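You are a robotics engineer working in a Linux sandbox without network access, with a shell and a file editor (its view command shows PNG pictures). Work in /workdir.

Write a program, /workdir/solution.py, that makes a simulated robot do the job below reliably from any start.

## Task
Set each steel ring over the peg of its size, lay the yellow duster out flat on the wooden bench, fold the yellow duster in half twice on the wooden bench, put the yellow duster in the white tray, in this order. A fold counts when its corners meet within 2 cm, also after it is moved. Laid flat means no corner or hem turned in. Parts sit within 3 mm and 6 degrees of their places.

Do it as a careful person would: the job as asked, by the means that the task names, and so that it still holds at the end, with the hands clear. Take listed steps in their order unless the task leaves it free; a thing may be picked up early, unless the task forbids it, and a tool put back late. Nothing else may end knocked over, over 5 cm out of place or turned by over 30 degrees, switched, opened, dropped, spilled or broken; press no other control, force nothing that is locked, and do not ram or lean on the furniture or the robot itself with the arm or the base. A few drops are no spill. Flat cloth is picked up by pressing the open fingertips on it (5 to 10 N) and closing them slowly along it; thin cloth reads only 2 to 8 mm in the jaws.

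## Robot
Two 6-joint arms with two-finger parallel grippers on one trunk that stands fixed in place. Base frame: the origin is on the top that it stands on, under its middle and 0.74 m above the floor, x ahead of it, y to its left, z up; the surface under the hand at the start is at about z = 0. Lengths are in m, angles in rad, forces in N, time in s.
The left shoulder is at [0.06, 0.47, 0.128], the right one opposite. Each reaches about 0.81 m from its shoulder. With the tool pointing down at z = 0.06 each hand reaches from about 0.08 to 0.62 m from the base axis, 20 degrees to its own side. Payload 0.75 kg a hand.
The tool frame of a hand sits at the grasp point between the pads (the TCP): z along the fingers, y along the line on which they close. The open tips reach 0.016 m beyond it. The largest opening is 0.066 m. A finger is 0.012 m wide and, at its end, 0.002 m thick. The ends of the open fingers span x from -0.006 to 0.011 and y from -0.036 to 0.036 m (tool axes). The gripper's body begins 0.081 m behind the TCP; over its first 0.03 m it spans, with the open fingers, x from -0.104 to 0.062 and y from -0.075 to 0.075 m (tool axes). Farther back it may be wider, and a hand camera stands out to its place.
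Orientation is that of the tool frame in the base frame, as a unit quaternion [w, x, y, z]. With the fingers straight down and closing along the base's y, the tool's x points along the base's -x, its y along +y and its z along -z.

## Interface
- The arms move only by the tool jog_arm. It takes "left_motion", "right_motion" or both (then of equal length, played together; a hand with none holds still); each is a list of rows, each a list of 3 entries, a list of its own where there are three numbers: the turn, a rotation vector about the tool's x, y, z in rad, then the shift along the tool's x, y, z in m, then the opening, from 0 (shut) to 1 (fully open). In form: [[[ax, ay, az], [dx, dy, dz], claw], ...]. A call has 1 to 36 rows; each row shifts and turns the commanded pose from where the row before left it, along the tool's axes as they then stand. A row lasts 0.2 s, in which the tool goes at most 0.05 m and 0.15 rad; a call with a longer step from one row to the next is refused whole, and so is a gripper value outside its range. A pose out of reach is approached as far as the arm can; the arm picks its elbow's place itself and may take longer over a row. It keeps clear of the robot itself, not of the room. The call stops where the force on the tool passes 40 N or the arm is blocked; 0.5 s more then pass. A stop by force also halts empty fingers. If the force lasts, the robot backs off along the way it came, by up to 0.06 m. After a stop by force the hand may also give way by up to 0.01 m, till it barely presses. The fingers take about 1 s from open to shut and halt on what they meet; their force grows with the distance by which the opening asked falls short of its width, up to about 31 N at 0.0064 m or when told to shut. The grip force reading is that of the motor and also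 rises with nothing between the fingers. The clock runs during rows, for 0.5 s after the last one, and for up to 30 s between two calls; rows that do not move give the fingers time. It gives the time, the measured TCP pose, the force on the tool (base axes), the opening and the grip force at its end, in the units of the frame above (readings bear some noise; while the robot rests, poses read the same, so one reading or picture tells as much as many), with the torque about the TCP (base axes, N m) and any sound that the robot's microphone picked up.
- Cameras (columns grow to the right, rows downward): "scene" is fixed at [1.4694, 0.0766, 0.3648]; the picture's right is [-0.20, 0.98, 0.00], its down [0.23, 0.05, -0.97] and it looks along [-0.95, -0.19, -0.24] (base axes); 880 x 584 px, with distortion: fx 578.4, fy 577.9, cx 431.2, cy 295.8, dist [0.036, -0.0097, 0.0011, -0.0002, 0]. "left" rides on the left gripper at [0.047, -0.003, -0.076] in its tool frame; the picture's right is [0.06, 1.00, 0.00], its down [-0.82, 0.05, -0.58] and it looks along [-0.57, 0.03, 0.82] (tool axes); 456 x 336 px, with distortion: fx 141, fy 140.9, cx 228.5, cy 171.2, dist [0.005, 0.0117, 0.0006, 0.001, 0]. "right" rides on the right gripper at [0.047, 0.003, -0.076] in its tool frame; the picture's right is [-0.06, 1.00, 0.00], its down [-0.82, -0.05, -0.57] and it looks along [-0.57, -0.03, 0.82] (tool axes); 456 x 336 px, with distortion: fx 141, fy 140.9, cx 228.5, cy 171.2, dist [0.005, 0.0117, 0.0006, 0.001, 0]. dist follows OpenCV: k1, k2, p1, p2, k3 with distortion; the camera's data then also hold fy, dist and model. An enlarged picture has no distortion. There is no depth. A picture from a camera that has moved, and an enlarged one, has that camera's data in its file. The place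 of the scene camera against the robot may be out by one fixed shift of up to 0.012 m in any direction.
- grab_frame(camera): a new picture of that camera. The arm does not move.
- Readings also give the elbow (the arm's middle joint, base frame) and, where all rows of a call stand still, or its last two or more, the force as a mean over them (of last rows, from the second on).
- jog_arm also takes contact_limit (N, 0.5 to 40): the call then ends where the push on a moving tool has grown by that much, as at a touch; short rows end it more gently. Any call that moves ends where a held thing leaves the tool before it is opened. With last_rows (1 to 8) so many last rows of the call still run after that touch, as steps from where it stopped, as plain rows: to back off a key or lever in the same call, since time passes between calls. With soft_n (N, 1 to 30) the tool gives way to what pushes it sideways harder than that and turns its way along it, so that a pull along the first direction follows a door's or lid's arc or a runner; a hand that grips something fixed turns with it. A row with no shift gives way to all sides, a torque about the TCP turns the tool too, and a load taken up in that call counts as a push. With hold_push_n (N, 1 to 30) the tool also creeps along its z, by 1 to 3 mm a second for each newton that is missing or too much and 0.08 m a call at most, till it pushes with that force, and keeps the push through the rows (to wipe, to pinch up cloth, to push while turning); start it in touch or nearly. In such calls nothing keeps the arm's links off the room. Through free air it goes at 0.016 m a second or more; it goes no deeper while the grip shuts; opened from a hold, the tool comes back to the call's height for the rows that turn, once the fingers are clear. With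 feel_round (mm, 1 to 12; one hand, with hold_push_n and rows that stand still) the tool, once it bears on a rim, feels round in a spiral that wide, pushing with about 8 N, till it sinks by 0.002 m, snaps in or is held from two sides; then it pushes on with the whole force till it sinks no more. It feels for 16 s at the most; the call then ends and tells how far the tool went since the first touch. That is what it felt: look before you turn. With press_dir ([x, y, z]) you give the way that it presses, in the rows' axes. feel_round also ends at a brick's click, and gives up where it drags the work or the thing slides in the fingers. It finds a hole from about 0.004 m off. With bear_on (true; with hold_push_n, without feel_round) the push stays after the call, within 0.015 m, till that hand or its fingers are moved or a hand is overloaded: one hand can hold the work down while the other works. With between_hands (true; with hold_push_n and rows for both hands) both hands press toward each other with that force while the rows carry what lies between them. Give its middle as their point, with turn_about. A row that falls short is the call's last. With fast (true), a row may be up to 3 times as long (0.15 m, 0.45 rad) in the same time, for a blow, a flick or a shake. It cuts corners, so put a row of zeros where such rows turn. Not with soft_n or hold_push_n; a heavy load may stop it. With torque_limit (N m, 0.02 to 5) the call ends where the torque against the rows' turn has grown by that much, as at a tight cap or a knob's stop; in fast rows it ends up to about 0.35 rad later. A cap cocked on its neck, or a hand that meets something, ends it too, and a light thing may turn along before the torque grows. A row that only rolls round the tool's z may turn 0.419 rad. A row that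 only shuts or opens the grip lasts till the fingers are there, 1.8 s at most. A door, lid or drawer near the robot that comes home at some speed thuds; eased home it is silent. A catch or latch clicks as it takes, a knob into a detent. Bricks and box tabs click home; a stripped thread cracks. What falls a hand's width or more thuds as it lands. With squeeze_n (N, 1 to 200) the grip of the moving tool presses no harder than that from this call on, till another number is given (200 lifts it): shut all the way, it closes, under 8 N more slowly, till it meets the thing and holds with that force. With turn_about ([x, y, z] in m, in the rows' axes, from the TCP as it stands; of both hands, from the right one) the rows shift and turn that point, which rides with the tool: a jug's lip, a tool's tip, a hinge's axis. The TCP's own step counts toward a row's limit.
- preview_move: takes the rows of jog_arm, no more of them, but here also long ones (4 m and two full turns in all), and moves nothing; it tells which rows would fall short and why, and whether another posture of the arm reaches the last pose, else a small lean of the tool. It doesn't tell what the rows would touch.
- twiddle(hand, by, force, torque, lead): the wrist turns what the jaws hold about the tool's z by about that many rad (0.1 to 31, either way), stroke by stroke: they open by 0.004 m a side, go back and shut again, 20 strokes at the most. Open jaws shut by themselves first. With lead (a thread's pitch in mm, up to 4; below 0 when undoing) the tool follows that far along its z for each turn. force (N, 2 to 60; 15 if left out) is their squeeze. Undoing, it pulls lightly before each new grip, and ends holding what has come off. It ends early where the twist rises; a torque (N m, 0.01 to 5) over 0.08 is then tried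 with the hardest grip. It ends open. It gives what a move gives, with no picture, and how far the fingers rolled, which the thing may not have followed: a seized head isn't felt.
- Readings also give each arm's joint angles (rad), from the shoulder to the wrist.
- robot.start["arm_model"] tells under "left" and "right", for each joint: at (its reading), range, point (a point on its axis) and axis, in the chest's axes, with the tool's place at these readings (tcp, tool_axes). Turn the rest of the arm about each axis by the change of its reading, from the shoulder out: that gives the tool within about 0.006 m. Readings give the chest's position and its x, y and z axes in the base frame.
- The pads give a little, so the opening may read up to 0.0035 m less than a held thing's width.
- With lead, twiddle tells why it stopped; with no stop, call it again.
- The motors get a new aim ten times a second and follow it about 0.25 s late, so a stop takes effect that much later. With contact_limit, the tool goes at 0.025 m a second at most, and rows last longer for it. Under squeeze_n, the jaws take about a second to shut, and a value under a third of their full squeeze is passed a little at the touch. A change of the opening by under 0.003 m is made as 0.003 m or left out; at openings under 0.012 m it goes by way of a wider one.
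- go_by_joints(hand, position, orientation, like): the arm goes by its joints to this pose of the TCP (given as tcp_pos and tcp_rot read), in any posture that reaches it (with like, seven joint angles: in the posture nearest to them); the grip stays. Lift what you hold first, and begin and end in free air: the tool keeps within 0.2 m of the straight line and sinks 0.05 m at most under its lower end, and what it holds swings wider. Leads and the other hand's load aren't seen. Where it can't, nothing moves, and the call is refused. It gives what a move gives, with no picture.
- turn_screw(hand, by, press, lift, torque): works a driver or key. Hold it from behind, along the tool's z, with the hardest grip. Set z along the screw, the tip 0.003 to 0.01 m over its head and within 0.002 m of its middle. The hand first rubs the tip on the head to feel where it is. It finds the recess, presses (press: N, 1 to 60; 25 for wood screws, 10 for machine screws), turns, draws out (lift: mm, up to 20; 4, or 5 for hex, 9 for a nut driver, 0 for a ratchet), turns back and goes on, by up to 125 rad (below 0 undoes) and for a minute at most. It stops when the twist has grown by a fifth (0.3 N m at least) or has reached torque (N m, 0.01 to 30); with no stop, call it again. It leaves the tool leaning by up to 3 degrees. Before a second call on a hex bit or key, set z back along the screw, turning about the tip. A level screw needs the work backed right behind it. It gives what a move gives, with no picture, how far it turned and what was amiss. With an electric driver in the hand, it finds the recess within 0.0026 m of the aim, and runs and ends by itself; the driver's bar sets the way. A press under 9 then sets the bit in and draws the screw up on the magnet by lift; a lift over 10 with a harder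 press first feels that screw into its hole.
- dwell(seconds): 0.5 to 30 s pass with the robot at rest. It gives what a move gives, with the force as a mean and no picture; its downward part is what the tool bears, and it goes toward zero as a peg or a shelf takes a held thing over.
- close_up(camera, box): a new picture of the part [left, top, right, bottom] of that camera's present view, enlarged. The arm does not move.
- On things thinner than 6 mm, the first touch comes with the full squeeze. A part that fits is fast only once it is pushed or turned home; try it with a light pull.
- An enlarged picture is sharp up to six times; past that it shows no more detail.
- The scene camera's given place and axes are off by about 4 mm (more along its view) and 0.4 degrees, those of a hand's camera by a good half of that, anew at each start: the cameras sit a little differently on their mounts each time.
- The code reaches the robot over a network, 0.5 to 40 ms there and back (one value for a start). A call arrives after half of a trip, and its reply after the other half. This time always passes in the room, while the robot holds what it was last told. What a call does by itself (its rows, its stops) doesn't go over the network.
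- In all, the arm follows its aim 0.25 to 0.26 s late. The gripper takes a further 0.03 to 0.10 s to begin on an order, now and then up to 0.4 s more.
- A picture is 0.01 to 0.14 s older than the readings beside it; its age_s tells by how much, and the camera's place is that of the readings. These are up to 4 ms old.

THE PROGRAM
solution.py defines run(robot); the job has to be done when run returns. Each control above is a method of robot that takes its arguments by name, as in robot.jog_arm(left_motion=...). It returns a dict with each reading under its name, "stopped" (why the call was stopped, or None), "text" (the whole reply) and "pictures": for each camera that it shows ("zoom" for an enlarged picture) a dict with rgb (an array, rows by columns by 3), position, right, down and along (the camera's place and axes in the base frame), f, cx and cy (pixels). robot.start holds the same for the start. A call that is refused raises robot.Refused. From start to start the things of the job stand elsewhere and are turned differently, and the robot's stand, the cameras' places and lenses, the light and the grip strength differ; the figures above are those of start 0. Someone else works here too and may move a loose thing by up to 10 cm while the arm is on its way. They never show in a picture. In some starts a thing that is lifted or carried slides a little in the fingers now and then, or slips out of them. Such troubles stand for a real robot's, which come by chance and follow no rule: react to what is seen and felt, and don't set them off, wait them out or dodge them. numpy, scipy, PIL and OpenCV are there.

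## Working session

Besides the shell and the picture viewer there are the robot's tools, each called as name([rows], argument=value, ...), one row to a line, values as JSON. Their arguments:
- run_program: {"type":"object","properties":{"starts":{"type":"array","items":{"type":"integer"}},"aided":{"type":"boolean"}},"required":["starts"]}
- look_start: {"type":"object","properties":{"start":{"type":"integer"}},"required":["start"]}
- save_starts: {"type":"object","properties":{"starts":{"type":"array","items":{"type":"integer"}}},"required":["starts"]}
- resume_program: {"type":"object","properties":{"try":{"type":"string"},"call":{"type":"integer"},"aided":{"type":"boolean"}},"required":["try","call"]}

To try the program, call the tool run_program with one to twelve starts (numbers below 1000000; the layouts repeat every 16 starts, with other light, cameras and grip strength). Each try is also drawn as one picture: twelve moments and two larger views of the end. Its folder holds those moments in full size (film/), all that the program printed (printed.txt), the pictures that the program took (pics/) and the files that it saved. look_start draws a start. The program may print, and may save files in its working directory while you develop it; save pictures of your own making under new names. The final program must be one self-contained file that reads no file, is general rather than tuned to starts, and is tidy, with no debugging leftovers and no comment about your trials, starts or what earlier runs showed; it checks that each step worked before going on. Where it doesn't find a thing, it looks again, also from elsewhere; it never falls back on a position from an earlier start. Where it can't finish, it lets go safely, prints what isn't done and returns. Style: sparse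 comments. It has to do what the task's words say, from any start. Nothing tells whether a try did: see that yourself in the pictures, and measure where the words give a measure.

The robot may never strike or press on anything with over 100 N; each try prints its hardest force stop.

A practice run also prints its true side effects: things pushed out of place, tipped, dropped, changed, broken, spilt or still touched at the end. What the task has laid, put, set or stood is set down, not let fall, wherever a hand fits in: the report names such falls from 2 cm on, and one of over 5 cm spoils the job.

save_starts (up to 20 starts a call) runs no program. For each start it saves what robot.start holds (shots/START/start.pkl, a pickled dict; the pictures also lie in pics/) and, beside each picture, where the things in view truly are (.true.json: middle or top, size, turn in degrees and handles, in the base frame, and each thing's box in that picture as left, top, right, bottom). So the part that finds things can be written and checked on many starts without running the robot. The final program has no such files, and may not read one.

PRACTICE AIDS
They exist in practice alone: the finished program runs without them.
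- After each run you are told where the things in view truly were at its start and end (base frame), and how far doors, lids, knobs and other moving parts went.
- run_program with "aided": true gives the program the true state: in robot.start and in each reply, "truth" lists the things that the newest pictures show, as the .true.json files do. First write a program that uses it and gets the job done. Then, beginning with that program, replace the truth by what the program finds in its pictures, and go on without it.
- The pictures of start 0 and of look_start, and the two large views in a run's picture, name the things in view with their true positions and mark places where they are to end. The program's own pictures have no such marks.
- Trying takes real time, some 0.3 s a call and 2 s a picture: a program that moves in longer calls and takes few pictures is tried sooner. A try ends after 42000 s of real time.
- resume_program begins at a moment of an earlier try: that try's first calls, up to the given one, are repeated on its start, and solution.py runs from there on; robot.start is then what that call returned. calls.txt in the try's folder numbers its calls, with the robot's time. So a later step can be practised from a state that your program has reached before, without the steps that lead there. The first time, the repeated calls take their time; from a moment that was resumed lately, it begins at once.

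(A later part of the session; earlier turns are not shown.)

```bash
cd /workdir && cat src/see.py src/dev.py
```

```text
BORES = (30, 24, 20, 16, 12, 8)
OUTER = dict(zip(BORES, (0.0534, 0.0473, 0.0423, 0.0373, 0.0322, 0.0272)))
PEG_PLACE = dict(zip(BORES, (0.0, 0.0611, 0.1167, 0.1673, 0.2128, 0.2533)))
THICK = 0.014
CHAMFER = 0.0009
BOARD = 0.010
SEAT = 0.0263
PEG_TOP = 0.043
GRID = 0.0015
ROUND = np.stack([level(a) for a in np.linspace(0, 2 * np.pi, 36, endpoint=False)])


class View:
    """An undistorted picture from a hand's camera."""

    def __init__(self, picture, hand):
        self.hand, self.reading, self.opening = hand, hand.reading, hand.width
        self.focal = picture["f"]
        self.middle = np.array([picture["cx"], picture["cy"]])
        pos, rot = self.reading
        axes = Rotation.from_matrix(np.c_[picture["right"], picture["down"], picture["along"]]).as_matrix()
        self.swing = (rot @ hand.mount[1]).T @ axes
        self.locate()
        self.rgb = picture["rgb"]
        self.logs = np.log(cv2.GaussianBlur(self.rgb.astype(np.float32), (0, 0), 0.8) + 6)
        light = np.exp(self.logs).mean(2)
        self.layers = np.dstack([light / np.median(light), 1.5 * (self.logs[..., 0] - self.logs[..., 2])])

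    def locate(self):
        self.pos, rot = self.hand.camera(self.reading)
        self.rot = rot @ self.swing

    def clear(self, points):
        """Which points are in the picture and not behind a finger."""
        pos, rot = self.hand.true(*self.reading)
        lens, rays = (self.pos - pos) @ rot, (points - self.pos) @ rot
        near = lens + rays * (lens[0] - 0.012) / np.maximum(-rays[..., :1], 1e-6)
        far = lens + rays / np.maximum(-rays[..., :1] / (lens[0] + 0.007), rays[..., 2:] / (TIP - lens[2]))
        aside = abs(near[..., 1]) - self.opening / 2
        hidden = (near[..., 2] < TIP + 0.004 - 0.4 * np.maximum(0, aside - 0.005)) & (abs(far[..., 1]) > self.opening / 2 - 0.005)
        return self.inside(self.project(points)) & ~hidden

    def plan(self, centre, half):
        """The ground round a point as seen from above: places, log colours and where they are valid."""
        ticks = np.arange(-half, half + GRID / 2, GRID)
        places = centre + np.stack(np.meshgrid(ticks, ticks, [0.0], indexing="ij"), -1)[:, :, 0]
        valid = self.clear(places)
        if valid.sum() < 100:
            raise Trouble("the camera does not show the place")
        return places, self.sample(self.logs, self.project(places)), valid

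    def project(self, points):
        local = (points - self.pos) @ self.rot
        return self.focal * local[..., :2] / np.maximum(local[..., 2:], 1e-3) + self.middle

    def ground(self, pixels, z):
        flat = (pixels - self.middle) / self.focal
        rays = np.concatenate([flat, np.ones_like(flat[..., :1])], -1) @ self.rot.T
        return self.pos + rays * (z - self.pos[2]) / np.minimum(rays[..., 2:], -0.02)

    def inside(self, pixels, margin=2):
        return ((pixels >= margin) & (pixels < np.array(self.rgb.shape[1::-1]) - margin)).all(-1)

    def pixel(self, point):
        """Size of a pixel at the point."""
        return (point - self.pos) @ self.rot[:, 2] / self.focal

    @staticmethod
    def sample(image, pixels):
        flat = pixels.reshape(-1, pixels.shape[-2], 2).astype(np.float32)
        values = np.concatenate([cv2.remap(image, part, None, cv2.INTER_LINEAR, borderMode=cv2.BORDER_REPLICATE)
                                 for part in np.array_split(flat, len(flat) // 30000 + 1)])
        return values.reshape(pixels.shape[:-1] + image.shape[2:])

    def grain(self, blur):
        """Edge directions as doubled angles, of nearly unit length where an edge is clear."""
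        smooth = cv2.GaussianBlur(self.layers, (0, 0), blur)
        slope = (np.gradient(smooth, axis=1) + 1j * np.gradient(smooth, axis=0)) * blur
        field = (slope ** 2).sum(2) / ((abs(slope) ** 2).sum(2) + 0.07 ** 2)
        return np.dstack([field.real, field.imag]).astype(np.float32)

    def normals(self, points, tangents):
        pixels = self.project(points)
        along = unit(self.project(points + 1e-4 * tangents) - pixels)
        return pixels, along[..., ::-1] * [1, -1]

    def agreement(self, grain, points, tangents):
        pixels, across = self.normals(points, tangents)
        doubled = np.stack([across[..., 0] ** 2 - across[..., 1] ** 2, 2 * across[..., 0] * across[..., 1]], -1)
        return (self.sample(grain, pixels) * doubled).sum(-1) * self.inside(pixels)

    def snap(self, model, start, spread, windows):
        """Fits model(x) -> (points, tangents) to the edges nearby; gives x and which points lie on one."""
        x = np.array(start, float)
        for window in windows:
            points, tangents = model(x)
            pixels, across = self.normals(points, tangents)
            size = self.pixel(points.mean(0))
            span = max(2.5, window / size)
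            steps = np.linspace(-span, span, 41)
            profile = self.sample(self.layers, pixels[:, None] + across[:, None] * steps[:, None])
            strength = norm(gaussian_filter1d(profile, 1.5, axis=1, order=1, mode="nearest")) * 20 / span
            peak = (strength * np.exp(-0.7 * (steps / span) ** 2)).argmax(1)
            weight = strength ** 2 * (abs(np.arange(41) - peak[:, None]) <= 3) + 1e-12
            edges = pixels + across * ((weight * steps).sum(1) / weight.sum(1))[:, None]
            seen = self.inside(pixels, 4) & (strength[np.arange(len(peak)), peak] > 0.025) & (abs(peak - 20) < 18)
            noise = max(0.5, 0.12 * span)

            def misfit(x):
                off = ((self.project(model(x)[0]) - edges) * across).sum(1) / noise
                return np.r_[np.sign(off) * np.sqrt(np.log1p(off ** 2)) * seen, (x - start) / spread]

            x = least_squares(misfit, x, x_scale=spread, max_nfev=12).x
        return x, seen & (abs(misfit(x)[:len(seen)]) < 1.3)


def ring_edges(top, lean, bore, sight, bias=0.0):
    """Rims of a ring's upper face with its chamfers; lean is its turn about the base's x and y."""
    axes = turn(np.r_[lean, 0.0])
    spokes, axis = ROUND @ axes.T, axes[:, 2]
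    outward = np.r_[spokes, -spokes]
    shown = ((outward + axis) @ sight < 0)[:, None]
    rims = np.r_[spokes * OUTER[bore] / 2, spokes * bore / 2000] + bias * outward - CHAMFER * np.where(shown, axis, outward)
    return np.asarray(top)[..., None, :] + rims, np.cross(axis, outward)


class Ring:
    def __init__(self, top, lean, bore, score):
        self.top, self.lean, self.bore, self.score = top, lean, bore, score
        self.axis = turn(np.r_[lean, 0.0])[:, 2]
        self.middle = top - self.axis * THICK / 2
        self.tilt = norm(lean)


def fit_ring(view, top, reach, bores=BORES, depth=(-0.008, 0.0, 0.008), leans=(0.28, 0.55)):
    """The ring whose upper face best fits the picture within reach of top."""
    step = max(0.0013, reach / 9)
    grain = view.grain(max(1.0, 0.7 * step / view.pixel(top)))
    sight = unit(top - view.pos)
    side = unit(np.cross(sight, level(0.3)))
    ticks = np.arange(-reach, reach + 1e-6, step)
    places = np.array([top + a * side + b * np.cross(sight, side) for a in ticks for b in ticks if np.hypot(a, b) <= reach])
    places = view.ground(view.project(places), top[2])
    tilts = [np.zeros(2)] + [lean * spoke[:2] for lean in leans for spoke in ROUND[::4 if lean < 0.4 else 3]]
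    tilts = [lean for lean in tilts if not lean.any() or turn(np.r_[lean, 0.0])[:, 2] @ sight < -0.3]
    trials = []
    for bore in bores:
        for lean in tilts:
            tops = np.concatenate([places + unit(places - view.pos) * d for d in (depth if not lean.any() else (0.0,))])
            points, tangents = ring_edges(tops, lean, bore, sight)
            match = view.agreement(grain, points[:, ::2], tangents[::2]).mean(1)
            trials.append((match.max() - 0.1 * norm(lean), bore, np.r_[tops[match.argmax()], lean, 0.0]))
    grain = view.grain(max(1.0, 0.0005 / view.pixel(top)))
    rings = []
    for _, bore, start in sorted(trials, key=lambda trial: -trial[0])[:4]:
        def model(x):
            return ring_edges(x[:3], x[3:5], bore, sight, x[5])
        x, _ = view.snap(model, start, np.array([0.006, 0.006, 0.006, 0.15, 0.15, 0.0001]), (0.003, 0.002, 0.0012, 0.001))
        rings.append(Ring(x[:3], x[3:5], bore, view.agreement(grain, *model(x)).mean()))
    return max(rings, key=lambda ring: ring.score - 0.1 * ring.tilt - 4 * abs(ring.top[2] - top[2]))


def peaks(score, least, apart):
    found = np.argwhere((score == maximum_filter(score, apart)) & (score > least))
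    return sorted(map(tuple, found), key=lambda index: -score[index])


def yellowness(logs):
    """About 0 for wood and greys, above for yellow, below for red."""
    return 2.25 * logs[..., 1] - 1.25 * logs[..., 0] - logs[..., 2]


def band(image, inner, outer):
    """Mean of a plan image over a circular band round each place."""
    count = int(outer / GRID) + 1
    radius = norm(np.mgrid[-count:count + 1, -count:count + 1].T) * GRID
    kernel = np.clip((outer - radius) / GRID + 0.5, 0, 1) * (radius >= inner)
    return cv2.filter2D(image.astype(np.float32), -1, kernel / kernel.sum())


def spot_rings(view, centre, half):
    """Places that look like a bright grey band round a hole."""
    places, logs, valid = view.plan(at(centre, THICK + BOARD / 2), half)
    light, warmth = logs.mean(2), logs[..., 0] - logs[..., 2]
    cold = np.percentile(warmth[valid], 65) - warmth
    steel = np.clip((cold - 0.22) / 0.16, 0, 1) * np.clip((light - np.median(light[valid]) + 0.3) / 0.2, 0, 1)
    steel *= valid & (cold < 0.95)
    scores = [band(steel, bore / 2000, outer / 2) - 0.55 * band(steel, 0, bore / 2500)
              - 0.55 * band(steel, outer / 2 + 0.002, outer / 2 + 0.008) for bore, outer in OUTER.items()]
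    return [places[index] for index in peaks(np.max(scores, 0) * valid, 0.36, 31)]


def peg_top(stand, bore):
    """A stand is [x, y, z, yaw] of the top of its largest peg."""
    return stand[:3] + PEG_PLACE[bore] * level(stand[3])


def fit_peg(view, top, bore, reach):
    """The place and score of the peg's top that best fits the picture within reach of top."""
    far = ROUND @ unit(at(top - view.pos, 0)) > 0
    tangents = np.cross(UP, ROUND)

    def model(x):
        rim = ROUND * (bore / 2000 - 0.0005 + x[2]) - np.outer(np.where(far, 0.0015, PEG_TOP - SEAT), UP)
        return at(x, top[2]) + rim, tangents

    step = max(0.0008, reach / 8)
    ticks = np.arange(-reach, reach + 1e-6, step)
    shifts = np.stack(np.meshgrid(ticks, ticks, [0.0]), -1).reshape(-1, 1, 3)
    grain = view.grain(max(1.0, 0.7 * step / view.pixel(top)))
    match = view.agreement(grain, model(at(top, 0))[0] + shifts, tangents).mean(1)
    x, _ = view.snap(model, at(top, 0) + shifts[match.argmax(), 0], np.array([0.003, 0.003, 0.0003]), (0.002, 0.0012, 0.001))
    return at(x, top[2]), view.agreement(view.grain(max(1.0, 0.0005 / view.pixel(top))), *model(x)).mean()


def spot_pegs(view, centre, half, least=3.6):
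    """{bore: top} for a row of dark grey discs with the stand's spacing and sizes."""
    places, logs, valid = view.plan(at(centre, (PEG_TOP + SEAT) / 2), half)
    row, sizes = np.array(list(PEG_PLACE.values())), np.array(BORES) / 2000 - 0.0005
    red = 2 * logs[..., 0] - logs[..., 2]
    scores = np.array([band(red, size + 0.002, size + 0.006) - band(red, 0.4 * size, size + 0.0005) for size in sizes])
    rough = np.array([abs(band(red, 0.4 * size, size) - band(red, 0, 0.5 * size)) for size in sizes])
    scores = (scores - rough) * (band(valid, 0, 0.006) > 0.9)
    found = peaks(scores.max(0), 0.35, 17)[:30]
    spots, radii = np.array([places[i] for i in found]), np.array([sizes[scores[:, i, j].argmax()] for i, j in found])
    best, pegs = least, {}
    for i, j in np.ndindex(len(spots), len(spots)):
        for k in range(4):
            scale = norm(spots[j] - spots[i]) / (row[k + 2] - row[k])
            if abs(scale - 1) < 0.15:
                guesses = spots[i] + np.outer((row - row[k]) * scale, unit(spots[j] - spots[i]))
                misses = (norm(guesses[:, None] - spots) / 0.012) ** 2 + ((radii - sizes[:, None] * scale) / 0.005) ** 2
                fits = np.maximum(0, 1 - misses.min(1))
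                if fits.sum() - abs(scale - 1) > best:
                    best = fits.sum() - abs(scale - 1)
                    pegs = {bore: spots[n] for bore, n, fit in zip(BORES, misses.argmin(1), fits) if fit > 0}
    return {bore: view.ground(view.project(spot + UP * (PEG_TOP - SEAT) / 2), PEG_TOP) for bore, spot in pegs.items()}


class Mark:
    """A thing that stays in place while it is seen from several sides: [x, y, z, yaw]."""

    def __init__(self, place, height, leeway):
        self.place, self.height, self.leeway = np.array(place, float), height, leeway


class Survey:
    """Learns the arms' errors and the marks' places together from sightings."""

    def __init__(self, hands):
        self.hands = hands
        self.sightings = []

    def add(self, view, mark, point, along=0.0, ranged=False):
        pos, rot = view.hand.camera(view.reading)
        self.sightings.append((view.hand, view.reading, (point - pos) @ rot, mark, along, ranged))

    def solve(self):
        marks = list({id(sighting[3]): sighting[3] for sighting in self.sightings}.values())
        count = len(ARM_ERRORS)
        for sweep in range(4):
            weights = np.concatenate([1 / ARM_ERRORS] * 2 + [[1, 1, 1 / mark.leeway, 1] for mark in marks])
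            misses = np.concatenate([-hand.errors for hand in self.hands]
                                    + [[0, 0, mark.height - mark.place[2], 0] for mark in marks])
            matrix, values, frames = [np.diag(weights)], [weights * misses], {}
            for hand, reading, local, mark, along, ranged in self.sightings:
                if id(reading) not in frames:
                    frames[id(reading)] = hand.camera(reading) + hand.joints(*reading)
                pos, rot, points, axes = frames[id(reading)]
                ray, distance = rot @ unit(local), norm(local)
                point = mark.place[:3] + along * level(mark.place[3])
                slopes = np.zeros((3, len(weights)))
                first, place = count * self.hands.index(hand), 2 * count + 4 * marks.index(mark)
                slopes[:, first:first + count] = np.r_[np.cross(axes, point - points), np.eye(3),
                                                       np.cross(reading[1].T, point - pos), reading[1].T].T
                slopes[:, place:place + 4] = -np.c_[np.eye(3), along * level(mark.place[3] + np.pi / 2)]
                scale = (np.eye(3) - np.outer(ray, ray)) / (0.0005 + 0.002 * distance)
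                scale += np.outer(ray, ray) / (distance * (0.015 if ranged else 1.0))
                miss = scale @ (point - pos - rot @ local)
                trust = 1 / np.sqrt(1 + miss @ miss / (400, 36, 9, 9)[sweep])
                matrix.append(trust * scale @ slopes)
                values.append(trust * miss)
            matrix = np.vstack(matrix)
            change = np.linalg.solve(matrix.T @ matrix, matrix.T @ np.concatenate(values))
            for hand, part in zip(self.hands, change[:2 * count].reshape(2, -1)):
                hand.errors = hand.errors + part
            for mark, part in zip(marks, change[2 * count:].reshape(-1, 4)):
                mark.place = mark.place + part
        log('   survey misses', np.sort([norm(v) for v in values[1:]])[[len(values) // 2 - 1, -1]], len(values) - 1)  # dev
import os, time, pickle, traceback
_LOG = open('log.txt', 'w', buffering=1)
_T0 = time.time()
DEV = {'truth': None, 'pics': 0, 't': 0, 'tag': '', 'n': 0}
START = int(os.getcwd().split('start')[-1].split('_')[0])
NAMES = {'eight': 8, 'twelve': 12, 'sixteen': 16, 'twenty': 20, 'twenty-four': 24, 'thirty': 30}
def log(*a):
    with np.printoptions(precision=4, suppress=True, linewidth=220):
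        print(*a, file=_LOG)
def dev_note(body, r, rows=None, options=None):
    dev_merge(r); dt = r['time'] - DEV['t']; DEV['t'] = r['time']; DEV['n'] += 1
    DEV['read'] = {k: v for k, v in r.items() if k not in ('pictures', 'truth', 'text')}
    if DEV['t'] > DEV.get('limit', 1e9): raise SystemExit
    extra = [l[:200] for l in r['text'].split('\n') if not l.startswith(('left_', 'right_', 'chest', 'time', 'left joints allow', 'right joints allow', 'stops so far', 'truth'))]
    s = f"  [{time.time()-_T0:.0f}s t={r['time']:.1f} #{DEV['n']}]"
    for h in body.hands:
        if rows is None or h.side + '_motion' in rows:
            a = h.aim; e = (h.now - a) * 1000
            s += f" {h.side[0].upper()} {np.round(a,3).tolist()} e {np.round(e[:3],1).tolist()}{np.round(e[3:]).astype(int).tolist()} F {h.force.tolist()} w {h.width*1000:.1f}"
    log(s, *extra)
    with open('moves.pkl', 'ab') as f:
        pickle.dump(dict(r={k: v for k, v in r.items() if k not in ('pictures', 'truth')}, sent={h.side: h.sent for h in body.hands}, rows=rows, options=options), f)
def dev_truth(name):
    T = [t for t in (DEV['truth'] or []) if name in t['name']]
    return T[0] if T else None
def dev_ring(bore):
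    T = [t for t in (DEV['truth'] or []) if 'setting ring' in t['name'] and NAMES[t['name'].split()[0]] == bore]
    return T[0] if T else None
def dev_peg(bore):
    T = dev_truth('ring stand')
    return None if T is None else at(T['centre'], PEG_TOP) + [PEG_PLACE[bore] - 0.12, 0, 0]
def dev_cloth(tag=''):
    T = dev_truth('yellow duster')
    if T is None: return None
    c = np.array(T['own_corners'])
    log('DUSTER', tag, 'open', T['lies_open'], 'top', T['top_z'], 'own', T['own_corners'], 'sides', np.linalg.norm(c-np.roll(c,-1,0),axis=1).round(3), 'diag', np.linalg.norm(c[:2]-c[2:],axis=1).round(3))
    return T
def dev_pic(reply, name, box, body):
    p = list(reply['pictures'].values())[0]
    dev_merge(reply); DEV['n'] += 1
    e = dict(cam=name, box=box, tag=DEV['tag'], pic=dict(p, rgb=None), truth=reply.get('truth'), t=DEV['t'], n=DEV['pics'],
             read=DEV.get('read'), png=cv2.imencode('.png', p['rgb'])[1].tobytes())
    if name != 'scene': e['errors'] = getattr(body, name).errors.copy()
    with open('log.pkl', 'ab') as f: pickle.dump(e, f)
    log('  pic', DEV['pics'], name, DEV['tag']); DEV['pics'] += 1
def dev_merge(r):
    DEV['truth'] = list({t['name']: t for t in (DEV['truth'] or []) + (r.get('truth') or [])}.values())
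def dev_marks(R):
    log('MARKS stand', R.stand.place if R.stand else None, {b: (((m.place[:3] - dev_ring(b)['centre'] - [0, 0, .007]) * 1000).round().tolist() if dev_ring(b) else m.place[:3].round(3).tolist()) for b, m in R.loose.items()})
    for h in R.body.hands: log('   errors', h.side, (h.errors * 1000).round(1))
def dev_grasp(hand, ring, pose):
    T = dev_ring(ring.bore)
    log('GRASP', hand.side, ring.bore, ring.middle, 'tilt', round(np.degrees(ring.tilt)), 'swing', round(np.degrees(pose[3] - hand.bearing(pose))), 'tool', round(np.degrees(pose[4])), *([] if not T else ['err', ((ring.middle - T['centre']) * 1000).round(1), T['tilt']]))
def dev_held(hand, held, ring, peg):
    T = dev_ring(ring.bore); P = dev_peg(ring.bore); seen = Held(hand, ring)
    log('HELD', ring.bore, 'score', round(ring.score, 2), 'was', (held.middle * 1000).round(1), round(np.degrees(held.tilt), 1), 'seen', (seen.middle * 1000).round(1), round(np.degrees(seen.tilt), 1), 'lean', np.degrees(ring.lean).round(1),
        *([] if not T or P is None else ['relerr', ((ring.middle - peg - T['centre'] + P) * 1000).round(1), 'ringz', round((ring.middle[2] - T['centre'][2]) * 1000, 1), 'tilt', T['tilt']]))
def dev_over(R, hand, held, peg):
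    T = dev_ring(held.bore); P = dev_peg(held.bore)
    if T and P is not None: log('OVER', held.bore, ((T['centre'] - P) * 1000).round(1), T['tilt'])
def dev_placed(view, ring, peg):
    T = dev_ring(ring.bore); P = dev_peg(ring.bore)
    log('PLACED', ring.bore, 'score', round(ring.score, 2), 'off', ((view.ground(view.project(ring.top), SEAT + THICK) - peg) * 1000).round(1)[:2], 'z', round(ring.top[2] * 1000, 1), 'tilt', round(np.degrees(ring.tilt), 1), *([] if not T or P is None else ['true', ((T['centre'] - P) * 1000).round(1), T['tilt']]))
def dev_scene(body, P, zoom, tag):
    ref = body.robot.start['pictures']['scene']; q = (np.array(P) - ref['position']) @ np.array([ref['right'], ref['down'], ref['along']]).T
    size = np.array(ref['rgb'].shape[1::-1]); c = np.clip(ref['f'] * q[:2] / q[2] + [ref['cx'], ref['cy']] - size / zoom / 2, 0, size - size / zoom)
    box = np.r_[c, c + size / zoom].astype(int).tolist(); DEV['tag'] = tag
    dev_pic(body.robot.close_up(camera='scene', box=box), 'scene', box, body)
```

```bash
cd /workdir && cat src/rings.py
```

```text
GRASP = np.array([0.0, 0.0, 0.010])
SEARCH = (("right", (0.53, -0.26), 1.3), ("right", (0.3, -0.15), 0.3), ("right", (0.57, -0.17), None),
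          ("right", (0.4, -0.03), None), ("left", (0.52, -0.1), -1.4), ("left", (0.3, 0.0), -0.6),
          ("left", (0.62, 0.04), None), ("right", (0.2, -0.1), None), ("right", (0.55, -0.42), -0.9),
          ("left", (0.4, 0.22), None))


class Held:
    """A ring in the jaws: its middle in tool axes, and the tool's tilt that makes it level."""

    def __init__(self, hand, ring):
        pose = hand.now
        rot = axes_of(pose)
        axis = ring.axis @ rot
        self.bore = ring.bore
        self.middle = (ring.middle - pose[:3]) @ rot
        self.tilt = np.arctan2(-axis[0], -axis[2])


class Rings:
    """Finds the rings and sets each over its peg."""

    def __init__(self, body):
        self.body = body
        self.survey = Survey(body.hands)
        self.stand = None
        self.loose = {}
        self.seated = set()

    def missing(self):
        return [bore for bore in BORES if bore not in self.seated]

    def run(self):
        self.search(6, 0.05)
        for _ in range(20):
            if not self.missing():
                return
            try:
                if self.stand is None or not self.loose:
                    self.search(1, 0.012)
                shoulder = self.body.right.shoulder
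                self.fetch(min(self.loose, key=lambda bore: norm(self.loose[bore].place[:3] - shoulder)))
            except Trouble as trouble:
                print("Trying again:", trouble)
                log('TROUBLE', trouble)  # dev

    def search(self, least, slack):
        """Looks over the bench until the stand and the rings that are left are known."""
        for count, (side, place, yaw) in enumerate(SEARCH):
            if count >= least and self.stand and set(self.missing()) <= set(self.loose):
                return
            hand, centre = getattr(self.body, side), at(place, 0.0)
            self.body.alone(hand, hand.pose(centre, yaw, spot=eye(0.35, 0.15)), 0.23, grip=JAW, hold=1)
            DEV['tag'] = 'survey'  # dev
            view = self.body.picture(hand, centre, 1.4)
            self.see_stand(view, centre, slack)
            for top in self.spots(view, centre, 0.3)[:8]:
                DEV['tag'] = 'spot'  # dev
                close = self.body.picture(hand, top, min(6.0, 24 * norm(top - view.pos)))
                self.note(close, fit_ring(close, top, 0.005), slack)
            self.survey.solve()
            dev_marks(self)  # dev
        if self.stand is None or not self.loose:
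            raise Trouble("the stand or the rings are not to be seen")

    def spots(self, view, centre, half):
        """Tops of what may be rings, apart from those that are done."""
        tops = []
        for top in spot_rings(view, centre, half):
            raised = view.ground(view.project(top), SEAT + THICK)
            pegs = [bore for bore in BORES if self.stand and norm(raised - peg_top(self.stand.place, bore)) < 0.016]
            if not self.seated.intersection(pegs) and view.clear(top + 0.014 * ROUND).all():
                tops.append(raised if pegs else top)
        return tops

    def see_stand(self, view, centre, slack):
        fits = {bore: fit_peg(view, top, bore, 0.004) for bore, top in spot_pegs(view, centre, 0.3).items()}
        tops = {bore: top for bore, (top, score) in fits.items() if score > 0.5}
        log('   pegs', {b: round(float(s), 2) for b, (t, s) in fits.items()})  # dev
        if len(tops) < 4:
            return
        first, last = max(tops), min(tops)
        yaw = heading(tops[last] - tops[first])
        place = np.r_[tops[first] - PEG_PLACE[first] * level(yaw), yaw]
        if self.stand is None or norm((place - self.stand.place)[:2]) > 1.5 * slack:
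            self.stand = Mark(place, PEG_TOP, 0.0003)
        for bore, top in tops.items():
            self.survey.add(view, self.stand, top, PEG_PLACE[bore])

    def note(self, view, ring, slack):
        """Keeps a sighting of a ring; False if it is a poor one or the ring is on its peg."""
        log('   ring', ring.bore, ring.top, round(np.degrees(ring.tilt)), round(ring.score, 2))  # dev
        if ring.score < 0.45 or view.clear(ring.top + ROUND * OUTER[ring.bore] / 2).mean() < 0.9:
            return False
        if self.stand and self.sits(view, ring):
            self.seated.add(ring.bore)
            self.loose.pop(ring.bore, None)
            return False
        mark = self.loose.get(ring.bore)
        if mark is None or norm(mark.place[:3] - ring.top) > slack:
            mark = self.loose[ring.bore] = Mark(np.r_[ring.top, 0.0], THICK + BOARD / 2, 0.006)
        self.seated.discard(ring.bore)
        self.survey.add(view, mark, ring.top, ranged=True)
        return True

    def sits(self, view, ring, peg=None, leeway=0.004):
        peg = peg_top(self.stand.place, ring.bore) if peg is None else peg
        off = norm((view.ground(view.project(ring.top), SEAT + THICK) - peg)[:2])
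        return off < leeway and ring.tilt < 0.15 and ring.top[2] < SEAT + THICK + 0.008

    def fetch(self, bore):
        body, top = self.body, self.loose[bore].place[:3]

        def lean(hand):
            try:
                return hand.pose(top, spot=GRASP, spare=0.003)[4]
            except Trouble:
                return np.pi

        hand = body.right if lean(body.right) <= max(0.7, lean(body.left)) else body.left
        view, ring = self.inspect(hand, bore)
        held = self.grasp(hand, view, ring)
        try:
            if hand is body.right and self.seat(hand, held):
                return
        except Trouble:
            self.stage(hand, held)
            raise
        self.stage(hand, held)

    def inspect(self, hand, bore):
        """A last close look at a ring, which follows it if it has been moved."""
        mark = self.loose.pop(bore)
        top = mark.place[:3]
        for _ in range(3):
            self.body.alone(hand, hand.pose(top, spot=eye(0.17, 0.2)), 0.085, grip=JAW, hold=1)
            DEV['tag'] = f'ring{bore}'  # dev
            view = self.body.picture(hand, top, 3.0)
            ring = fit_ring(view, top, 0.009)
            if ring.score > 0.45 and abs(ring.top[2] - top[2]) < 0.012:
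                if ring.bore == bore:
                    self.loose[bore] = mark
                if not self.note(view, ring, 0.007):
                    raise Trouble("that ring needs no moving")
                mark = self.loose.pop(ring.bore)
                self.survey.solve()
                rests = [z for z in (THICK, THICK + BOARD) if abs(mark.place[2] - z) < 0.005 and ring.tilt < 0.1]
                if rests:
                    mark.height, mark.leeway = rests[0], 0.0005
                    self.survey.solve()
                view.locate()
                return view, Ring(mark.place[:3], ring.lean * (not rests), ring.bore, ring.score)
            wide = self.body.picture(hand, top, 1.2)
            spots = [spot for spot in self.spots(wide, top, 0.15)
                     if all(norm(spot - other.place[:3]) > 0.025 for other in self.loose.values())]
            if not spots:
                break
            top = min(spots, key=lambda spot: norm(spot - top))
        raise Trouble(f"the {bore} mm ring is not where it was")

    def clutter(self, view, centre, half, boards):
        """Places round a point, and which of them something stands on."""
        places, logs, valid = view.plan(centre, half)
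        hue = yellowness(logs)
        taken = valid & ((hue > 0.35) | (boards & (hue < -0.38)))
        for bore, mark in self.loose.items():
            taken |= norm((places - mark.place[:3])[..., :2]) < OUTER[bore] / 2 + 0.003
        along = (places - self.stand.place[:3]) @ turn(self.stand.place[3] * UP)
        if centre[2] < SEAT:
            taken |= (abs(along[..., 0] - 0.12) < 0.162) & (abs(along[..., 1]) < 0.035 - 0.05 * along[..., 0])
        return places, taken

    def grasp(self, hand, view, ring):
        body = self.body
        radius = OUTER[ring.bore] / 2
        opening = min(JAW, 2 * radius + 0.02)
        places, taken = self.clutter(view, at(ring.middle, max(0.0, ring.middle[2] - THICK / 2)), 0.06, ring.middle[2] < 0.013)
        wanted = body.right.pose(peg_top(self.stand.place, ring.bore) + 0.03 * UP, spot=GRASP)[4]
        choices = []
        for swing in np.radians(np.arange(-90, 91, 10)):
            yaw = hand.bearing(ring.middle) + swing
            ahead, aside = ring.axis @ level(yaw), ring.axis @ level(yaw + np.pi / 2)
            tilt = np.clip(wanted - np.arcsin(ahead), -0.45, 0.6)
            try:
                pose = hand.pose(ring.middle + (0.002 + 0.003 * ring.tilt) * UP, yaw, tilt, GRASP, 0.006)
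            except Trouble:
                continue
            local = abs((places - ring.middle) @ turn(yaw * UP))
            fingers = (local[..., 0] < 0.011) & (local[..., 1] > radius) & (local[..., 1] < opening / 2 + 0.007)
            cost = 6 * taken[fingers].mean() + 0.25 * swing ** 2 + 3 * abs(aside) + 3 * abs(pose[4] - tilt)
            choices.append((cost + 20 * max(0.0, abs(pose[4]) - 0.85), pose))
        if not choices:
            raise Trouble(f"the {ring.bore} mm ring is out of reach")
        pose = min(choices, key=lambda choice: choice[0])[1]
        dev_grasp(hand, ring, pose)  # dev
        rise = 0.016 + radius * np.sin(ring.tilt) / 2
        body.move({hand: moved(pose, (rise + 0.025) * UP)}, grip=opening)
        body.ease(hand, moved(pose, rise * UP), 0.0025)
        body.shift(hand, (pose[2] - hand.now[2]) * UP, speed=0.06)
        if hand.now[2] > pose[2] + 0.006:
            body.shift(hand, 0.04 * UP)
            self.loose[ring.bore] = Mark(np.r_[ring.top, 0.0], ring.top[2], 0.006)
            raise Trouble("a finger came down on something")
        body.move({hand: hand.aim}, grip=0.0)
        held = Held(hand, ring)
        if not -0.004 < hand.width - 2 * radius < 0.002:
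            body.move({hand: hand.aim}, grip=opening)
            body.shift(hand, 0.05 * UP)
            self.loose[ring.bore] = Mark(np.r_[ring.top, 0.0], ring.top[2], 0.006)
            raise Trouble(f"the {ring.bore} mm ring was not gripped well")
        return held

    @staticmethod
    def check_grip(hand, held):
        if hand.width < OUTER[held.bore] - 0.008:
            raise Trouble(f"the {held.bore} mm ring slipped out")

    def stage(self, hand, held):
        """Sets a held ring down on free bench, where the right hand can take it squarely."""
        body, centre = self.body, np.array([0.26, -0.04, 0.0])
        if hand.width < 0.015:
            return
        tilt = np.clip(held.tilt, -0.4, 0.85)
        body.alone(hand, hand.pose(at(centre, 0.05) + 0.07 * level(hand.bearing(centre)), tilt=tilt, spot=held.middle), 0.06)
        self.check_grip(hand, held)
        DEV['tag'] = 'stage'  # dev
        view = body.picture(hand, centre, 1.0)
        places, taken = self.clutter(view, centre, 0.12, True)
        for top in spot_rings(view, centre, 0.14):
            taken |= norm(places - top) < 0.03
        room = np.minimum(cv2.distanceTransform((~taken).astype(np.uint8), cv2.DIST_L2, 5) * GRID, 0.06)
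        spot = places[np.unravel_index((room - 0.3 * norm(places - centre)).argmax(), room.shape)]
        lowest = THICK / 2 + OUTER[held.bore] / 2 * abs(np.sin(tilt - held.tilt))
        pose = hand.pose(at(spot, lowest + 0.008), tilt=tilt, spot=held.middle, spare=0.003)
        body.move({hand: moved(pose, 0.035 * UP)})
        body.ease(hand, pose, 0.006)
        body.shift(hand, -0.007 * UP)
        body.move({hand: hand.aim}, grip=OUTER[held.bore] + 0.016)
        body.shift(hand, 0.05 * UP)
        self.loose[held.bore] = Mark(np.r_[at(spot, THICK), 0.0], THICK, 0.006)

    def sight(self, hand, held):
        """Measures the peg and the held ring in one picture."""
        top = peg_top(self.stand.place, held.bore)
        self.body.travel({hand: hand.pose(top, tilt=held.tilt, spot=eye(0.14, -0.02))}, 0.075, hold=1)
        self.check_grip(hand, held)
        rot = axes_of(hand.now)
        guess = hand.now[:3] + rot @ held.middle + THICK / 2 * UP
        DEV['tag'] = f'peg{held.bore}'  # dev
        view = self.body.picture(hand, 0.35 * top + 0.65 * guess, 2.2)
        peg, score = fit_peg(view, top, held.bore, 0.008)
        log('   peg', (peg - top) * 1000, round(score, 2))  # dev
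        if score < 0.45:
            self.stand, stand = None, self.stand
            self.see_stand(self.body.picture(hand, top, 1.0), top, 0.0)
            raise Trouble(f"the {held.bore} mm peg is not where it was")
        if norm(peg - top) > 0.004:
            self.stand = Mark(self.stand.place + np.r_[peg - top, 0.0], PEG_TOP, 0.0003)
        self.survey.add(view, self.stand, peg, PEG_PLACE[held.bore])
        self.survey.solve()
        pixel = view.project(peg)
        view.locate()
        ring = fit_ring(view, guess, 0.009, (held.bore,), (-0.004, 0.0, 0.004))
        peg = view.ground(pixel, PEG_TOP)
        dev_held(hand, held, ring, peg)  # dev
        if ring.score < 0.3:
            raise Trouble(f"the {held.bore} mm ring is not to be seen in the jaws")
        return peg, Held(hand, ring)

    def seat(self, hand, held):
        """Brings a held ring down over its peg. False if it has to be gripped anew."""
        body = self.body
        for _ in range(3):
            top = peg_top(self.stand.place, held.bore)
            if not -0.3 < held.tilt < 0.6 or hand.pose(top + 0.025 * UP, None, held.tilt, held.middle, 0.003)[4] > held.tilt + 0.05:
                return False
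            peg, seen = self.sight(hand, held)
            held.middle = seen.middle
            held.tilt += (seen.tilt - held.tilt) * (1.0 if abs(seen.tilt - held.tilt) > 0.08 else 0.5)
            goal = hand.pose(peg + (THICK / 2 + 0.004) * UP, None, held.tilt, held.middle, 0.003)
            if goal[4] > held.tilt + 0.05 or held.tilt > 0.7:
                return False
            body.move({hand: moved(goal, 0.025 * UP)})
            body.ease(hand, goal, 0.0009)
            self.check_grip(hand, held)
            dev_over(self, hand, held, peg)  # dev
            for step in range(1, 4):
                body.shift(hand, -0.006 * UP)
                sunk = goal[2] - hand.now[2]
                log('   sunk', (hand.now - goal) * 1000)  # dev
                if sunk < 0.006 * step - 0.0035:
                    break
            if sunk > 0.0105:
                body.move({hand: hand.aim}, grip=OUTER[held.bore] + 0.012)
                self.confirm(hand, held.bore, peg)
                return True
            body.shift(hand, 0.025 * UP, speed=0.08)
        return False

    def confirm(self, hand, bore, peg):
        top = at(peg, SEAT + THICK)
        self.body.move({hand: [moved(hand.aim, 0.03 * UP), hand.pose(top, spot=eye(0.15, 0.25))]}, hold=1)
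        DEV['tag'] = f'placed{bore}'  # dev
        view = self.body.picture(hand, top, 3.0)
        ring = fit_ring(view, top, 0.012, (bore,))
        dev_placed(view, ring, peg)  # dev
        if ring.score > 0.35 and self.sits(view, ring, peg):
            self.seated.add(bore)
        else:
            self.loose[bore] = Mark(np.r_[ring.top, 0.0], ring.top[2], 0.006)
```

```bash
cd /workdir && cat exp/e6.py
```

```text
OFF=np.zeros(3)
def corners(tag=''): return np.array(dev_cloth(tag)['own_corners'])+OFF
def shot(b,h,p,zoom,tag):
    DEV['tag']=tag; return b.picture(h,np.array(p,float),zoom)
def outline(view,centre,half):
    places,logs,valid=view.plan(at(centre,.002),half); hue=yellowness(logs); red=logs[...,0]-logs[...,1]
    wood=valid&(red>.08)&(abs(hue)<.2); hue=hue-(np.median(hue[wood]) if wood.any() else 0)
    m=cv2.morphologyEx(((hue>.15)&(red>-.08)&valid&(logs.max(2)>3.9)).astype(np.uint8),cv2.MORPH_OPEN,np.ones((2,2)))
    cs=cv2.findContours(m,cv2.RETR_EXTERNAL,cv2.CHAIN_APPROX_NONE)[0]
    if not cs: return None
    c=max(cs,key=cv2.contourArea)[:,0]; c=gaussian_filter1d(places[c[:,1],c[:,0],:2],1,axis=0,mode='wrap')
    c=np.r_[c,c[:1]]; s=np.r_[0,np.cumsum(norm(np.diff(c,axis=0)))]; t=np.arange(0,s[-1],.001); c=np.c_[np.interp(t,s,c[:,0]),np.interp(t,s,c[:,1])]
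    return c[::-1] if (c[:,0]*np.roll(c[:,1],-1)-c[:,1]*np.roll(c[:,0],-1)).sum()<0 else c
def tip_near(view,guess,rad=0.04):
    c=outline(view,guess,.12)
    if c is None: return None
    a,d=unit(np.roll(c,25,0)-c),unit(np.roll(c,-25,0)-c); ang=np.arctan2(d[:,0]*a[:,1]-d[:,1]*a[:,0],(a*d).sum(1))%(2*np.pi)
    i=(ang+(norm(c-guess[:2])/rad)**2).argmin()
    if ang[i]>2.4 or norm(c[i]-guess[:2])>rad: return None
    return c[i],unit(np.roll(c,40,0)-np.roll(c,5,0))[i],unit(np.roll(c,-40,0)-np.roll(c,-5,0))[i]
def rot2(v,a): return np.array([v[0]*np.cos(a)-v[1]*np.sin(a),v[0]*np.sin(a)+v[1]*np.cos(a)])
def take(b,h,k,u,tag,yaw=None):
    b.travel({h:h.pose(at(k[:2]+u*.02,0),yaw,spot=eye(.19,.2))},grip=JAW,hold=1)
    r=tip_near(shot(b,h,at(k[:2]+u*.02,0),2,tag),k); log('TIP',tag,k,u,r)
    return r or (k[:2],rot2(u,.78),rot2(u,-.78))
def fingers(kind,tip,a,d,o,along=None):
    """(moving finger, other finger, share of the way that the first makes)"""
    u=unit(a+d); half=np.arccos(np.clip(a@d,-1,1))/2
    if kind=='edge':
        e,f=(a,d) if a@along>d@along else (d,a); n=unit(f-e*(f@e)); p=tip+n*.009+e*(.005+.015/np.tan(max(2*half,.7)))
        return p,p+e*o,1.
    if kind=='hem':
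        e,f=(a,d) if a@along>d@along else (d,a); n=unit(f-e*(f@e)); p=tip+n*.009+e*(.03-o)
        return p,p+e*o,1.
    if kind=='bisect': return tip+u*.01,tip+u*(.01+o),1.
    p=tip+u*min(.055,(o/2+.002)/np.tan(min(half,1.2))+.004); n=rot2(u,np.pi/2)*o/2
    return p-n,p+n,.5
def pinch(b,spots,push=7,tilt=0.,tag=''):
    """spots: hand -> (p,q,share,preferred yaw)"""
    P={};O={};D={}
    for h,(p,q,s,y) in spots.items():
        yaw=heading(q-p)+np.pi/2
        if np.cos(yaw-y)<0: yaw+=np.pi
        if abs(wrap(yaw-h.bearing(p)))>2.7: yaw+=np.pi
        P[h]=h.pose(at((p+q)/2,0),yaw,tilt,spot=(0,0,TIP),spare=.005); O[h]=norm(q-p); D[h]=at(q-p,0)*(s-.5)
    o=min(JAW,max(O.values()))
    b.travel({h:moved(p,.035*UP) for h,p in P.items()},.05,grip=o)
    b.move({h:moved(p,.008*UP)+(h.aim-h.now)*[.6,.6,.6,0,1,1] for h,p in P.items()},speed=.12)
    b.move({h:moved(p,.001*UP)+(h.aim-h.now) for h,p in P.items()})
    n=int(o/.0045); before={h:h.now for h in P}
    tr={h:[(moved(h.aim,D[h]*s-.0001*i*UP),(1-s)*o/JAW) for i,s in enumerate([0]*4+list(np.arange(1,n+1)/n)+[1,1])] for h in P}
    sent={h:h.sent for h in P}
    try: b.play(tr,hold_push_n=push)
    except b.robot.Refused as e:
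        log('REFUSED',e)
        for h in P: h.sent=sent[h]
        for h in P: b.play({h:tr[h]},hold_push_n=push)
    for h in P:
        h.sent=(at(h.sent[0],h.reading[0][2]-.004),h.sent[1])
    z={h:h.now[2] for h in P}; w={h:h.width for h in P}
    b.move({h:moved(h.aim,.025*UP) for h in P},speed=.1)
    for h in P: log('PINCH',tag,h.side,'o',round(o*1000),'tipz',round((z[h]-TIP)*1000,1),'w',round(w[h]*1000,1),round(h.width*1000,1),'OK' if h.width>.0003 else 'FAIL')
    return {h:(h.width>.0003,D[h],o) for h in P}
def grab(b,h,k,u,tag,kind,o,yaw=None,along=None):
    for t in range(3):
        tip,a,d=take(b,h,k,u,tag,yaw); p,q,s=fingers(kind,tip,a,d,o,along)
        r=pinch(b,{h:(p,q,s,h.bearing(p) if yaw is None else yaw)},tag=f'{tag} {kind}')[h]
        if r[0]: return r+(tip,)
        o=min(JAW,o+.011); K=corners('retry'); k=K[norm(K-at(tip,0)).argmin()]; kind=kind if t==0 else 'across'
    raise Trouble('no pinch')
def release(b,G,mode,rise=.08):
    """G: hand -> (shift when opening, opening)"""
    o=max(g[1] for g in G.values())
    b.move({h:moved(h.aim,(TIP+(.004 if mode=='plain' else -.001)-h.now[2])*UP) for h in G},speed=.06)
    if mode=='plain': b.move({h:h.aim for h in G},grip=.025)
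    else: b.play({h:[(moved(h.aim,G[h][0]*s),s*o/JAW) for s in list(np.arange(1,8)/7)+[1]] for h in G})
    b.move({h:moved(h.aim,rise*UP) for h in G},speed=.12)
def cloth(b,V,stand):
    L,R=b.left,b.right; yc=stand[1]+.37; o=V['o']; Y=np.array([0,1.]); XN=.16
    def P(h,x,y,z,yaw=None,t=0): return h.pose(np.array([x,y,z]),yaw,t,spare=.005)
    def go(*legs,**k): return b.move({L:[l[0] for l in legs],R:[l[1] for l in legs]},**k)
    def overview(tag,c):
        b.travel({L:L.pose(at(c,0),-np.pi/2,.3,spot=eye(.44,.15)),R:P(R,.27,-.3,.22)},grip=JAW)
        shot(b,L,at(c,0),1.8,tag); dev_scene(b,at(c,0),3,tag); return corners(tag)
    dev_scene(b,[.5,.1,0],2,'start'); T=dev_cloth('start'); c=np.array(T['centre']); K=corners(); k=K[2]; u=unit((c-k)[:2]); X=.24
    b.alone(L,L.pose(at(c,0),None,0,spot=eye(.3)),.15,grip=JAW); shot(b,L,c,2,'pile')
    grab(b,L,k,u,'q','across',o)
    b.move({L:[P(L,c[0]-.08,c[1],.2),P(L,X+.03,yc-.09,.42,t=.9)]},hold=1)
    K=corners('hang1'); low=L.now[2]-K[:,2].min()
    b.move({L:[P(L,X+.02,yc-.19,low+.01,t=1.1),P(L,X+.02,yc-.07,low-.04,t=.8),P(L,X,yc+.07,low*.5,t=.5),P(L,X,yc-.12+low*.97,.05,t=.3)]},speed=.18)
    K=corners('drag1'); k=K[norm(K-L.now[:3]).argmax()]; u=unit((L.now[:3]-k)[:2])
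    grab(b,R,k,u,'a','across',o,heading(u))
    D=min(.37,norm((L.now-R.now)[:3])+.005); log('D',D)
    def pair(x,z,y0,d,t=.4,a=np.pi/4,sk=0): return P(L,x+sk,y0+d,z,-a,t),P(R,x,y0,z,a,t)
    y0=yc-.12; a=1.2
    go(pair(.27,.1,y0,D-.02,a=a),pair(.42,.29,y0,D,a=a),hold=1); corners('both')
    go(pair(.42,.22,y0,D,a=a),pair(.30,.14,y0,D,a=a),pair(.18,.05,y0,D,a=a,sk=.02),pair(.14,.03,y0,D,a=a,t=.2,sk=.04),speed=.16)
    release(b,{L:(np.zeros(3),o)},'plain',.12); K=corners('lay1')
    b.move({L:L.pose(np.array([.29,yc+.03,0]),-np.pi/2,.3,spot=eye(.42,.15))},grip=JAW); shot(b,L,[.29,yc+.03,0],1.8,'lay1')
    ia=norm(K-R.now[:3]).argmin(); ib=max(((ia+1)%4,(ia+3)%4),key=lambda i:K[i,0]); log('IB',ia,ib,K[:,0].argmax(),norm(K-K[ib]))
    u=unit((unit(K[ia]-K[ib])+unit(K[(ia+2)%4]-K[ib]))[:2]); e=unit((K[ia]-K[ib])[:2])
    cw=u[0]*e[1]-u[1]*e[0]; log('cw',cw)
    r=grab(b,L,K[ib],u,'b',V['kb'],o,None,e); held=L.aim
    # the hands' yaws once the edge runs along y: the turn that takes e to -y
    yl=L.bearing([.3,yc+.1])+wrap(held[3]+(-np.pi/2-heading(e))-L.bearing([.3,yc+.1])); log('yl',yl)
    if abs(yl-L.bearing([.3,yc+.1]))>2.6: yl=L.bearing([.3,yc+.1])+np.clip(yl-L.bearing([.3,yc+.1]),-2.6,2.6)
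    K=corners('got b'); W=.285-norm((K[ia]-R.now[:3])[:2])*.7-r[2]*.35-(r[2]+.005 if V['kb']=='edge' else r[2]*.35+norm((K[ib]-L.now[:3])[:2])*.7)+.005; W=max(W,.19); log('W',W)
    def lay(W,yl,yr,G,tag,shake):
        def two(x,z,w=W,t=0): return P(L,x,yc+w/2,z,yl,t*np.sign(np.cos(yl+.9))),P(R,x,yc-w/2,z,yr,t*np.sign(np.cos(yr-.9)))
        go((moved(L.aim,.08*UP),moved(R.aim,.08*UP)),two(.3,.2),two(.40,.31,t=.5),hold=1); corners(tag+' hang'); dev_scene(b,[.42,yc,.17],1.8,tag+'hang')
        if shake:
            b.play({h:[(moved(h.aim,[dx,0,dz]),0) for dx,dz in ((-.08,0),(-.08,0),(0,0),(0,0),(-.08,0),(-.08,0),(0,0),(0,0),(0,0))] for h in b.hands},fast=True); corners('shaken')
        go(two(.47,.28,t=.5),two(.37,.2,t=.3),two(XN+.07,.07),two(XN+.012,.03),speed=V['v'])
        dev_scene(b,[.25,yc,0],3,tag+'held'); corners(tag+' held')
        release(b,G,V['rel']); return overview(tag,[.3,yc])
    K=lay(W,yl,np.pi/4,{L:(at(Y,0)*r[2]*.5*(V['kb']=='edge'),r[2]),R:(np.zeros(3),o)},'flat',V['shake'])
    def sort(K):
        i=np.argsort(K[:,0]); n,f=K[i[:2]],K[i[2:]]
        return {L:n[n[:,1].argmax()],R:n[n[:,1].argmin()]},{L:f[f[:,1].argmax()],R:f[f[:,1].argmin()]}
    def both(src,kind,o,tag):
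        """pinches two corners; gives hand -> (shift, opening, tcp - tip)"""
        c=corners().mean(0); G={}
        for h in b.hands:
            g=b.other(h); b.travel({g:P(g,src[g][0],src[g][1]+g.sign*.12,.16)}) if g not in G and abs(g.aim[1]-yc)<.2 else 0
            u=unit((c-src[h])[:2]); tip,a,d=take(b,h,src[h],u,tag); G[h]=(tip,fingers(kind,tip,a,d,o,unit((src[g]-src[h])[:2])))
            b.travel({h:h.pose(at(tip+h.sign*Y*.03,.07))})
        r=pinch(b,{h:G[h][1]+(h.bearing(G[h][0])*.3,) for h in b.hands},tag=f'{tag} {kind}')
        for h in b.hands:
            if not r[h][0]:
                K=corners(); k=K[norm(K-src[h]).argmin()]; x=grab(b,h,k,unit((c-k)[:2]),tag,'edge' if kind=='hem' else kind,min(JAW,o+.011),h.bearing(k)*.3,-h.sign*Y); r[h]=x[:3]; G[h]=(x[3],)
        return {h:(-r[h][1],r[h][2],h.now[:2]-G[h][0]) for h in b.hands}
    if dev_cloth()['lies_open']<.93:
        near,far=sort(K); G=both(near,'across',o,'re'); W=max(.19,.285-sum(abs(g[2][1])+g[1]*.35 for g in G.values())+.005); log('W',W)
        K=lay(W,L.aim[3],R.aim[3],G,'flat2',not V['shake'])
        if dev_cloth()['lies_open']<.85: return
    near,far=sort(K); c=K.mean(0); G=both(far,V['kf'],min(o,.046) if V['kf']!='across' else o,'f1'); legs={}; ex=unit((far[L]+far[R]-near[L]-near[R])[:2])
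    for h in b.hands:
        p0=h.aim; off=G[h][2]; q=near[h][:2]+off-2*ex*(off@ex); log('fold to',q)
        legs[h]=[P(h,*(p0[:2]+(q-p0[:2])*s),z,p0[3],V['t']*s*np.sign(np.cos(p0[3]))) for s,z in ((.1,.07),(.3,.115),(.5,.13),(.7,.115),(.92,.065),(1,.03))]
    b.move(legs,speed=.14,hold=1); b.move({h:legs[h][-1]+(h.aim-h.now)*[1,1,0,0,0,0] for h in b.hands}); corners('fold1 held'); dev_scene(b,at(near[L]/2+near[R]/2,0),3,'f1held')
    release(b,G,V['rel'])
    K=overview('fold1',c[:2]-ex*.07); ey=rot2(ex,np.pi/2); i=np.argsort(K[:,:2]@ey); rt,lf=K[i[:2]].mean(0)[:2],K[i[2:]].mean(0)[:2]
    if max(norm(K[i[0]]-K[i[1]]),norm(K[i[2]]-K[i[3]]))>.07: return
    for t in range(3):
        o2=min(JAW,o+.011*t); m=rt+ex*(o2/2+V['g'])+ey*(.011+.006*t); r=pinch(b,{L:(m-ex*o2/2,m+ex*o2/2,.5,-np.pi/2)},tag='f2')[L]
        if r[0]: break
    p0=L.aim; q=lf+ex*(o2/2+V['g'])-ey*(.011+.006*t)
    b.move({L:[P(L,*(p0[:2]+(q-p0[:2])*s),z,p0[3],V['t']*s) for s,z in ((.1,.07),(.3,.115),(.5,.13),(.7,.115),(.92,.065),(1,.034))]},speed=.14,hold=1)
    corners('fold2 held'); dev_scene(b,at(q,0),3,'f2held'); release(b,{L:(np.zeros(3),o2)},V['rel'])
    K=overview('fold2',lf+ex*.07-ey*.07); k=np.median(K,0)[:2]; dg=unit(ex-ey); n=rot2(dg,np.pi/2); mid=k+(ex-ey)*.072
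    p,q={'stack':(k+dg*.036-n*.027,k+dg*.036+n*.027),'straddle':(k+dg*.024-n*.033,k+dg*.024+n*.033),'edge':(k+ex*.04-ey*.012,k+ex*.1-ey*.012),
         'scoop':(k+ex*.07+ey*.015,k+ex*.07-ey*.045),'spine':(k+ex*.07-ey*.16,k+ex*.07-ey*.1),'mid':(mid-ex*.033,mid+ex*.033)}[V['tr']]
    pinch(b,{L:(p,q,.5,L.bearing(p))},push=9,tag='tr '+V['tr']); yaw=L.aim[3]; p=L.now[:2]; off=mid-p; u=unit(off) if V['tr']!='mid' else -ey; d=max(.08,norm(off)*2)
    tc=np.array(dev_truth('duster tray')['centre'][:2])+OFF[:2]
    b.move({L:[P(L,*(p+u*d*.3),.03+d*.55,yaw),P(L,*(p+u*d*.6),d+.05,yaw)]},speed=.14,hold=1); corners('carry'); dev_scene(b,L.now[:3]-.07*UP,3,'carry')
    e=tc-off
    b.move({L:[P(L,*(e+u*d*.9),d+.05,yaw),P(L,*(e+u*d*.9),d+.005,yaw),P(L,*(e+u*d*.35),.03+d*.4,yaw),P(L,*e,.036,yaw)]},speed=.16)
    b.move({L:L.aim},grip=.04); b.shift(L,.08*UP); b.move({L:L.pose(at(tc,0),None,0,spot=eye(.3))},grip=JAW); shot(b,L,at(tc,0),2,'tray'); corners('tray')
def run(robot):
    b=Body(robot); DEV['truth']=robot.start.get('truth'); i=ORDER.index(START)
    V=dict(o=(.036,.044,.054,.066)[i%4],kb=('across','edge')[i//2%2 if i%4<3 else 0],shake=i%3==0,v=(.12,.22)[i//2%2],rel=('plain','spread')[(i+i//4)%2],kf=('edge','across','hem')[i//4],t=(0,.5)[i//3%2],g=(.05,.008)[i//2%2],tr=('stack','straddle','edge','scoop','spine','mid')[i%6]); log('V',V)
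    rings=Rings(b)
    def sync():
        for h in b.hands:
            pos,rot=h.sent; q=Rotation.from_matrix(rot).as_quat(); log('sync',h.now-h.aim)
            r=b.note(robot.go_by_joints(hand=h.side,position=pos.tolist(),orientation=[q[3],*q[:3]])); dev_note(b,r)
    def rest():
        log('SEATED',rings.seated); OFF[:2]=(rings.stand.place[:3]-dev_peg(30))[:2]; log('OFF',OFF); b.travel({h:h.pose(np.array([.27,.3*h.sign,.22])) for h in b.hands}); sync()
    for f in (rings.run,rest,lambda:cloth(b,V,rings.stand.place)):
        try: f()
        except SystemExit: return
        except Exception: log(traceback.format_exc()); print(traceback.format_exc()[-100:])
ORDER=[16,17,18,19,20,21,22,23,24,25,27,28]
```

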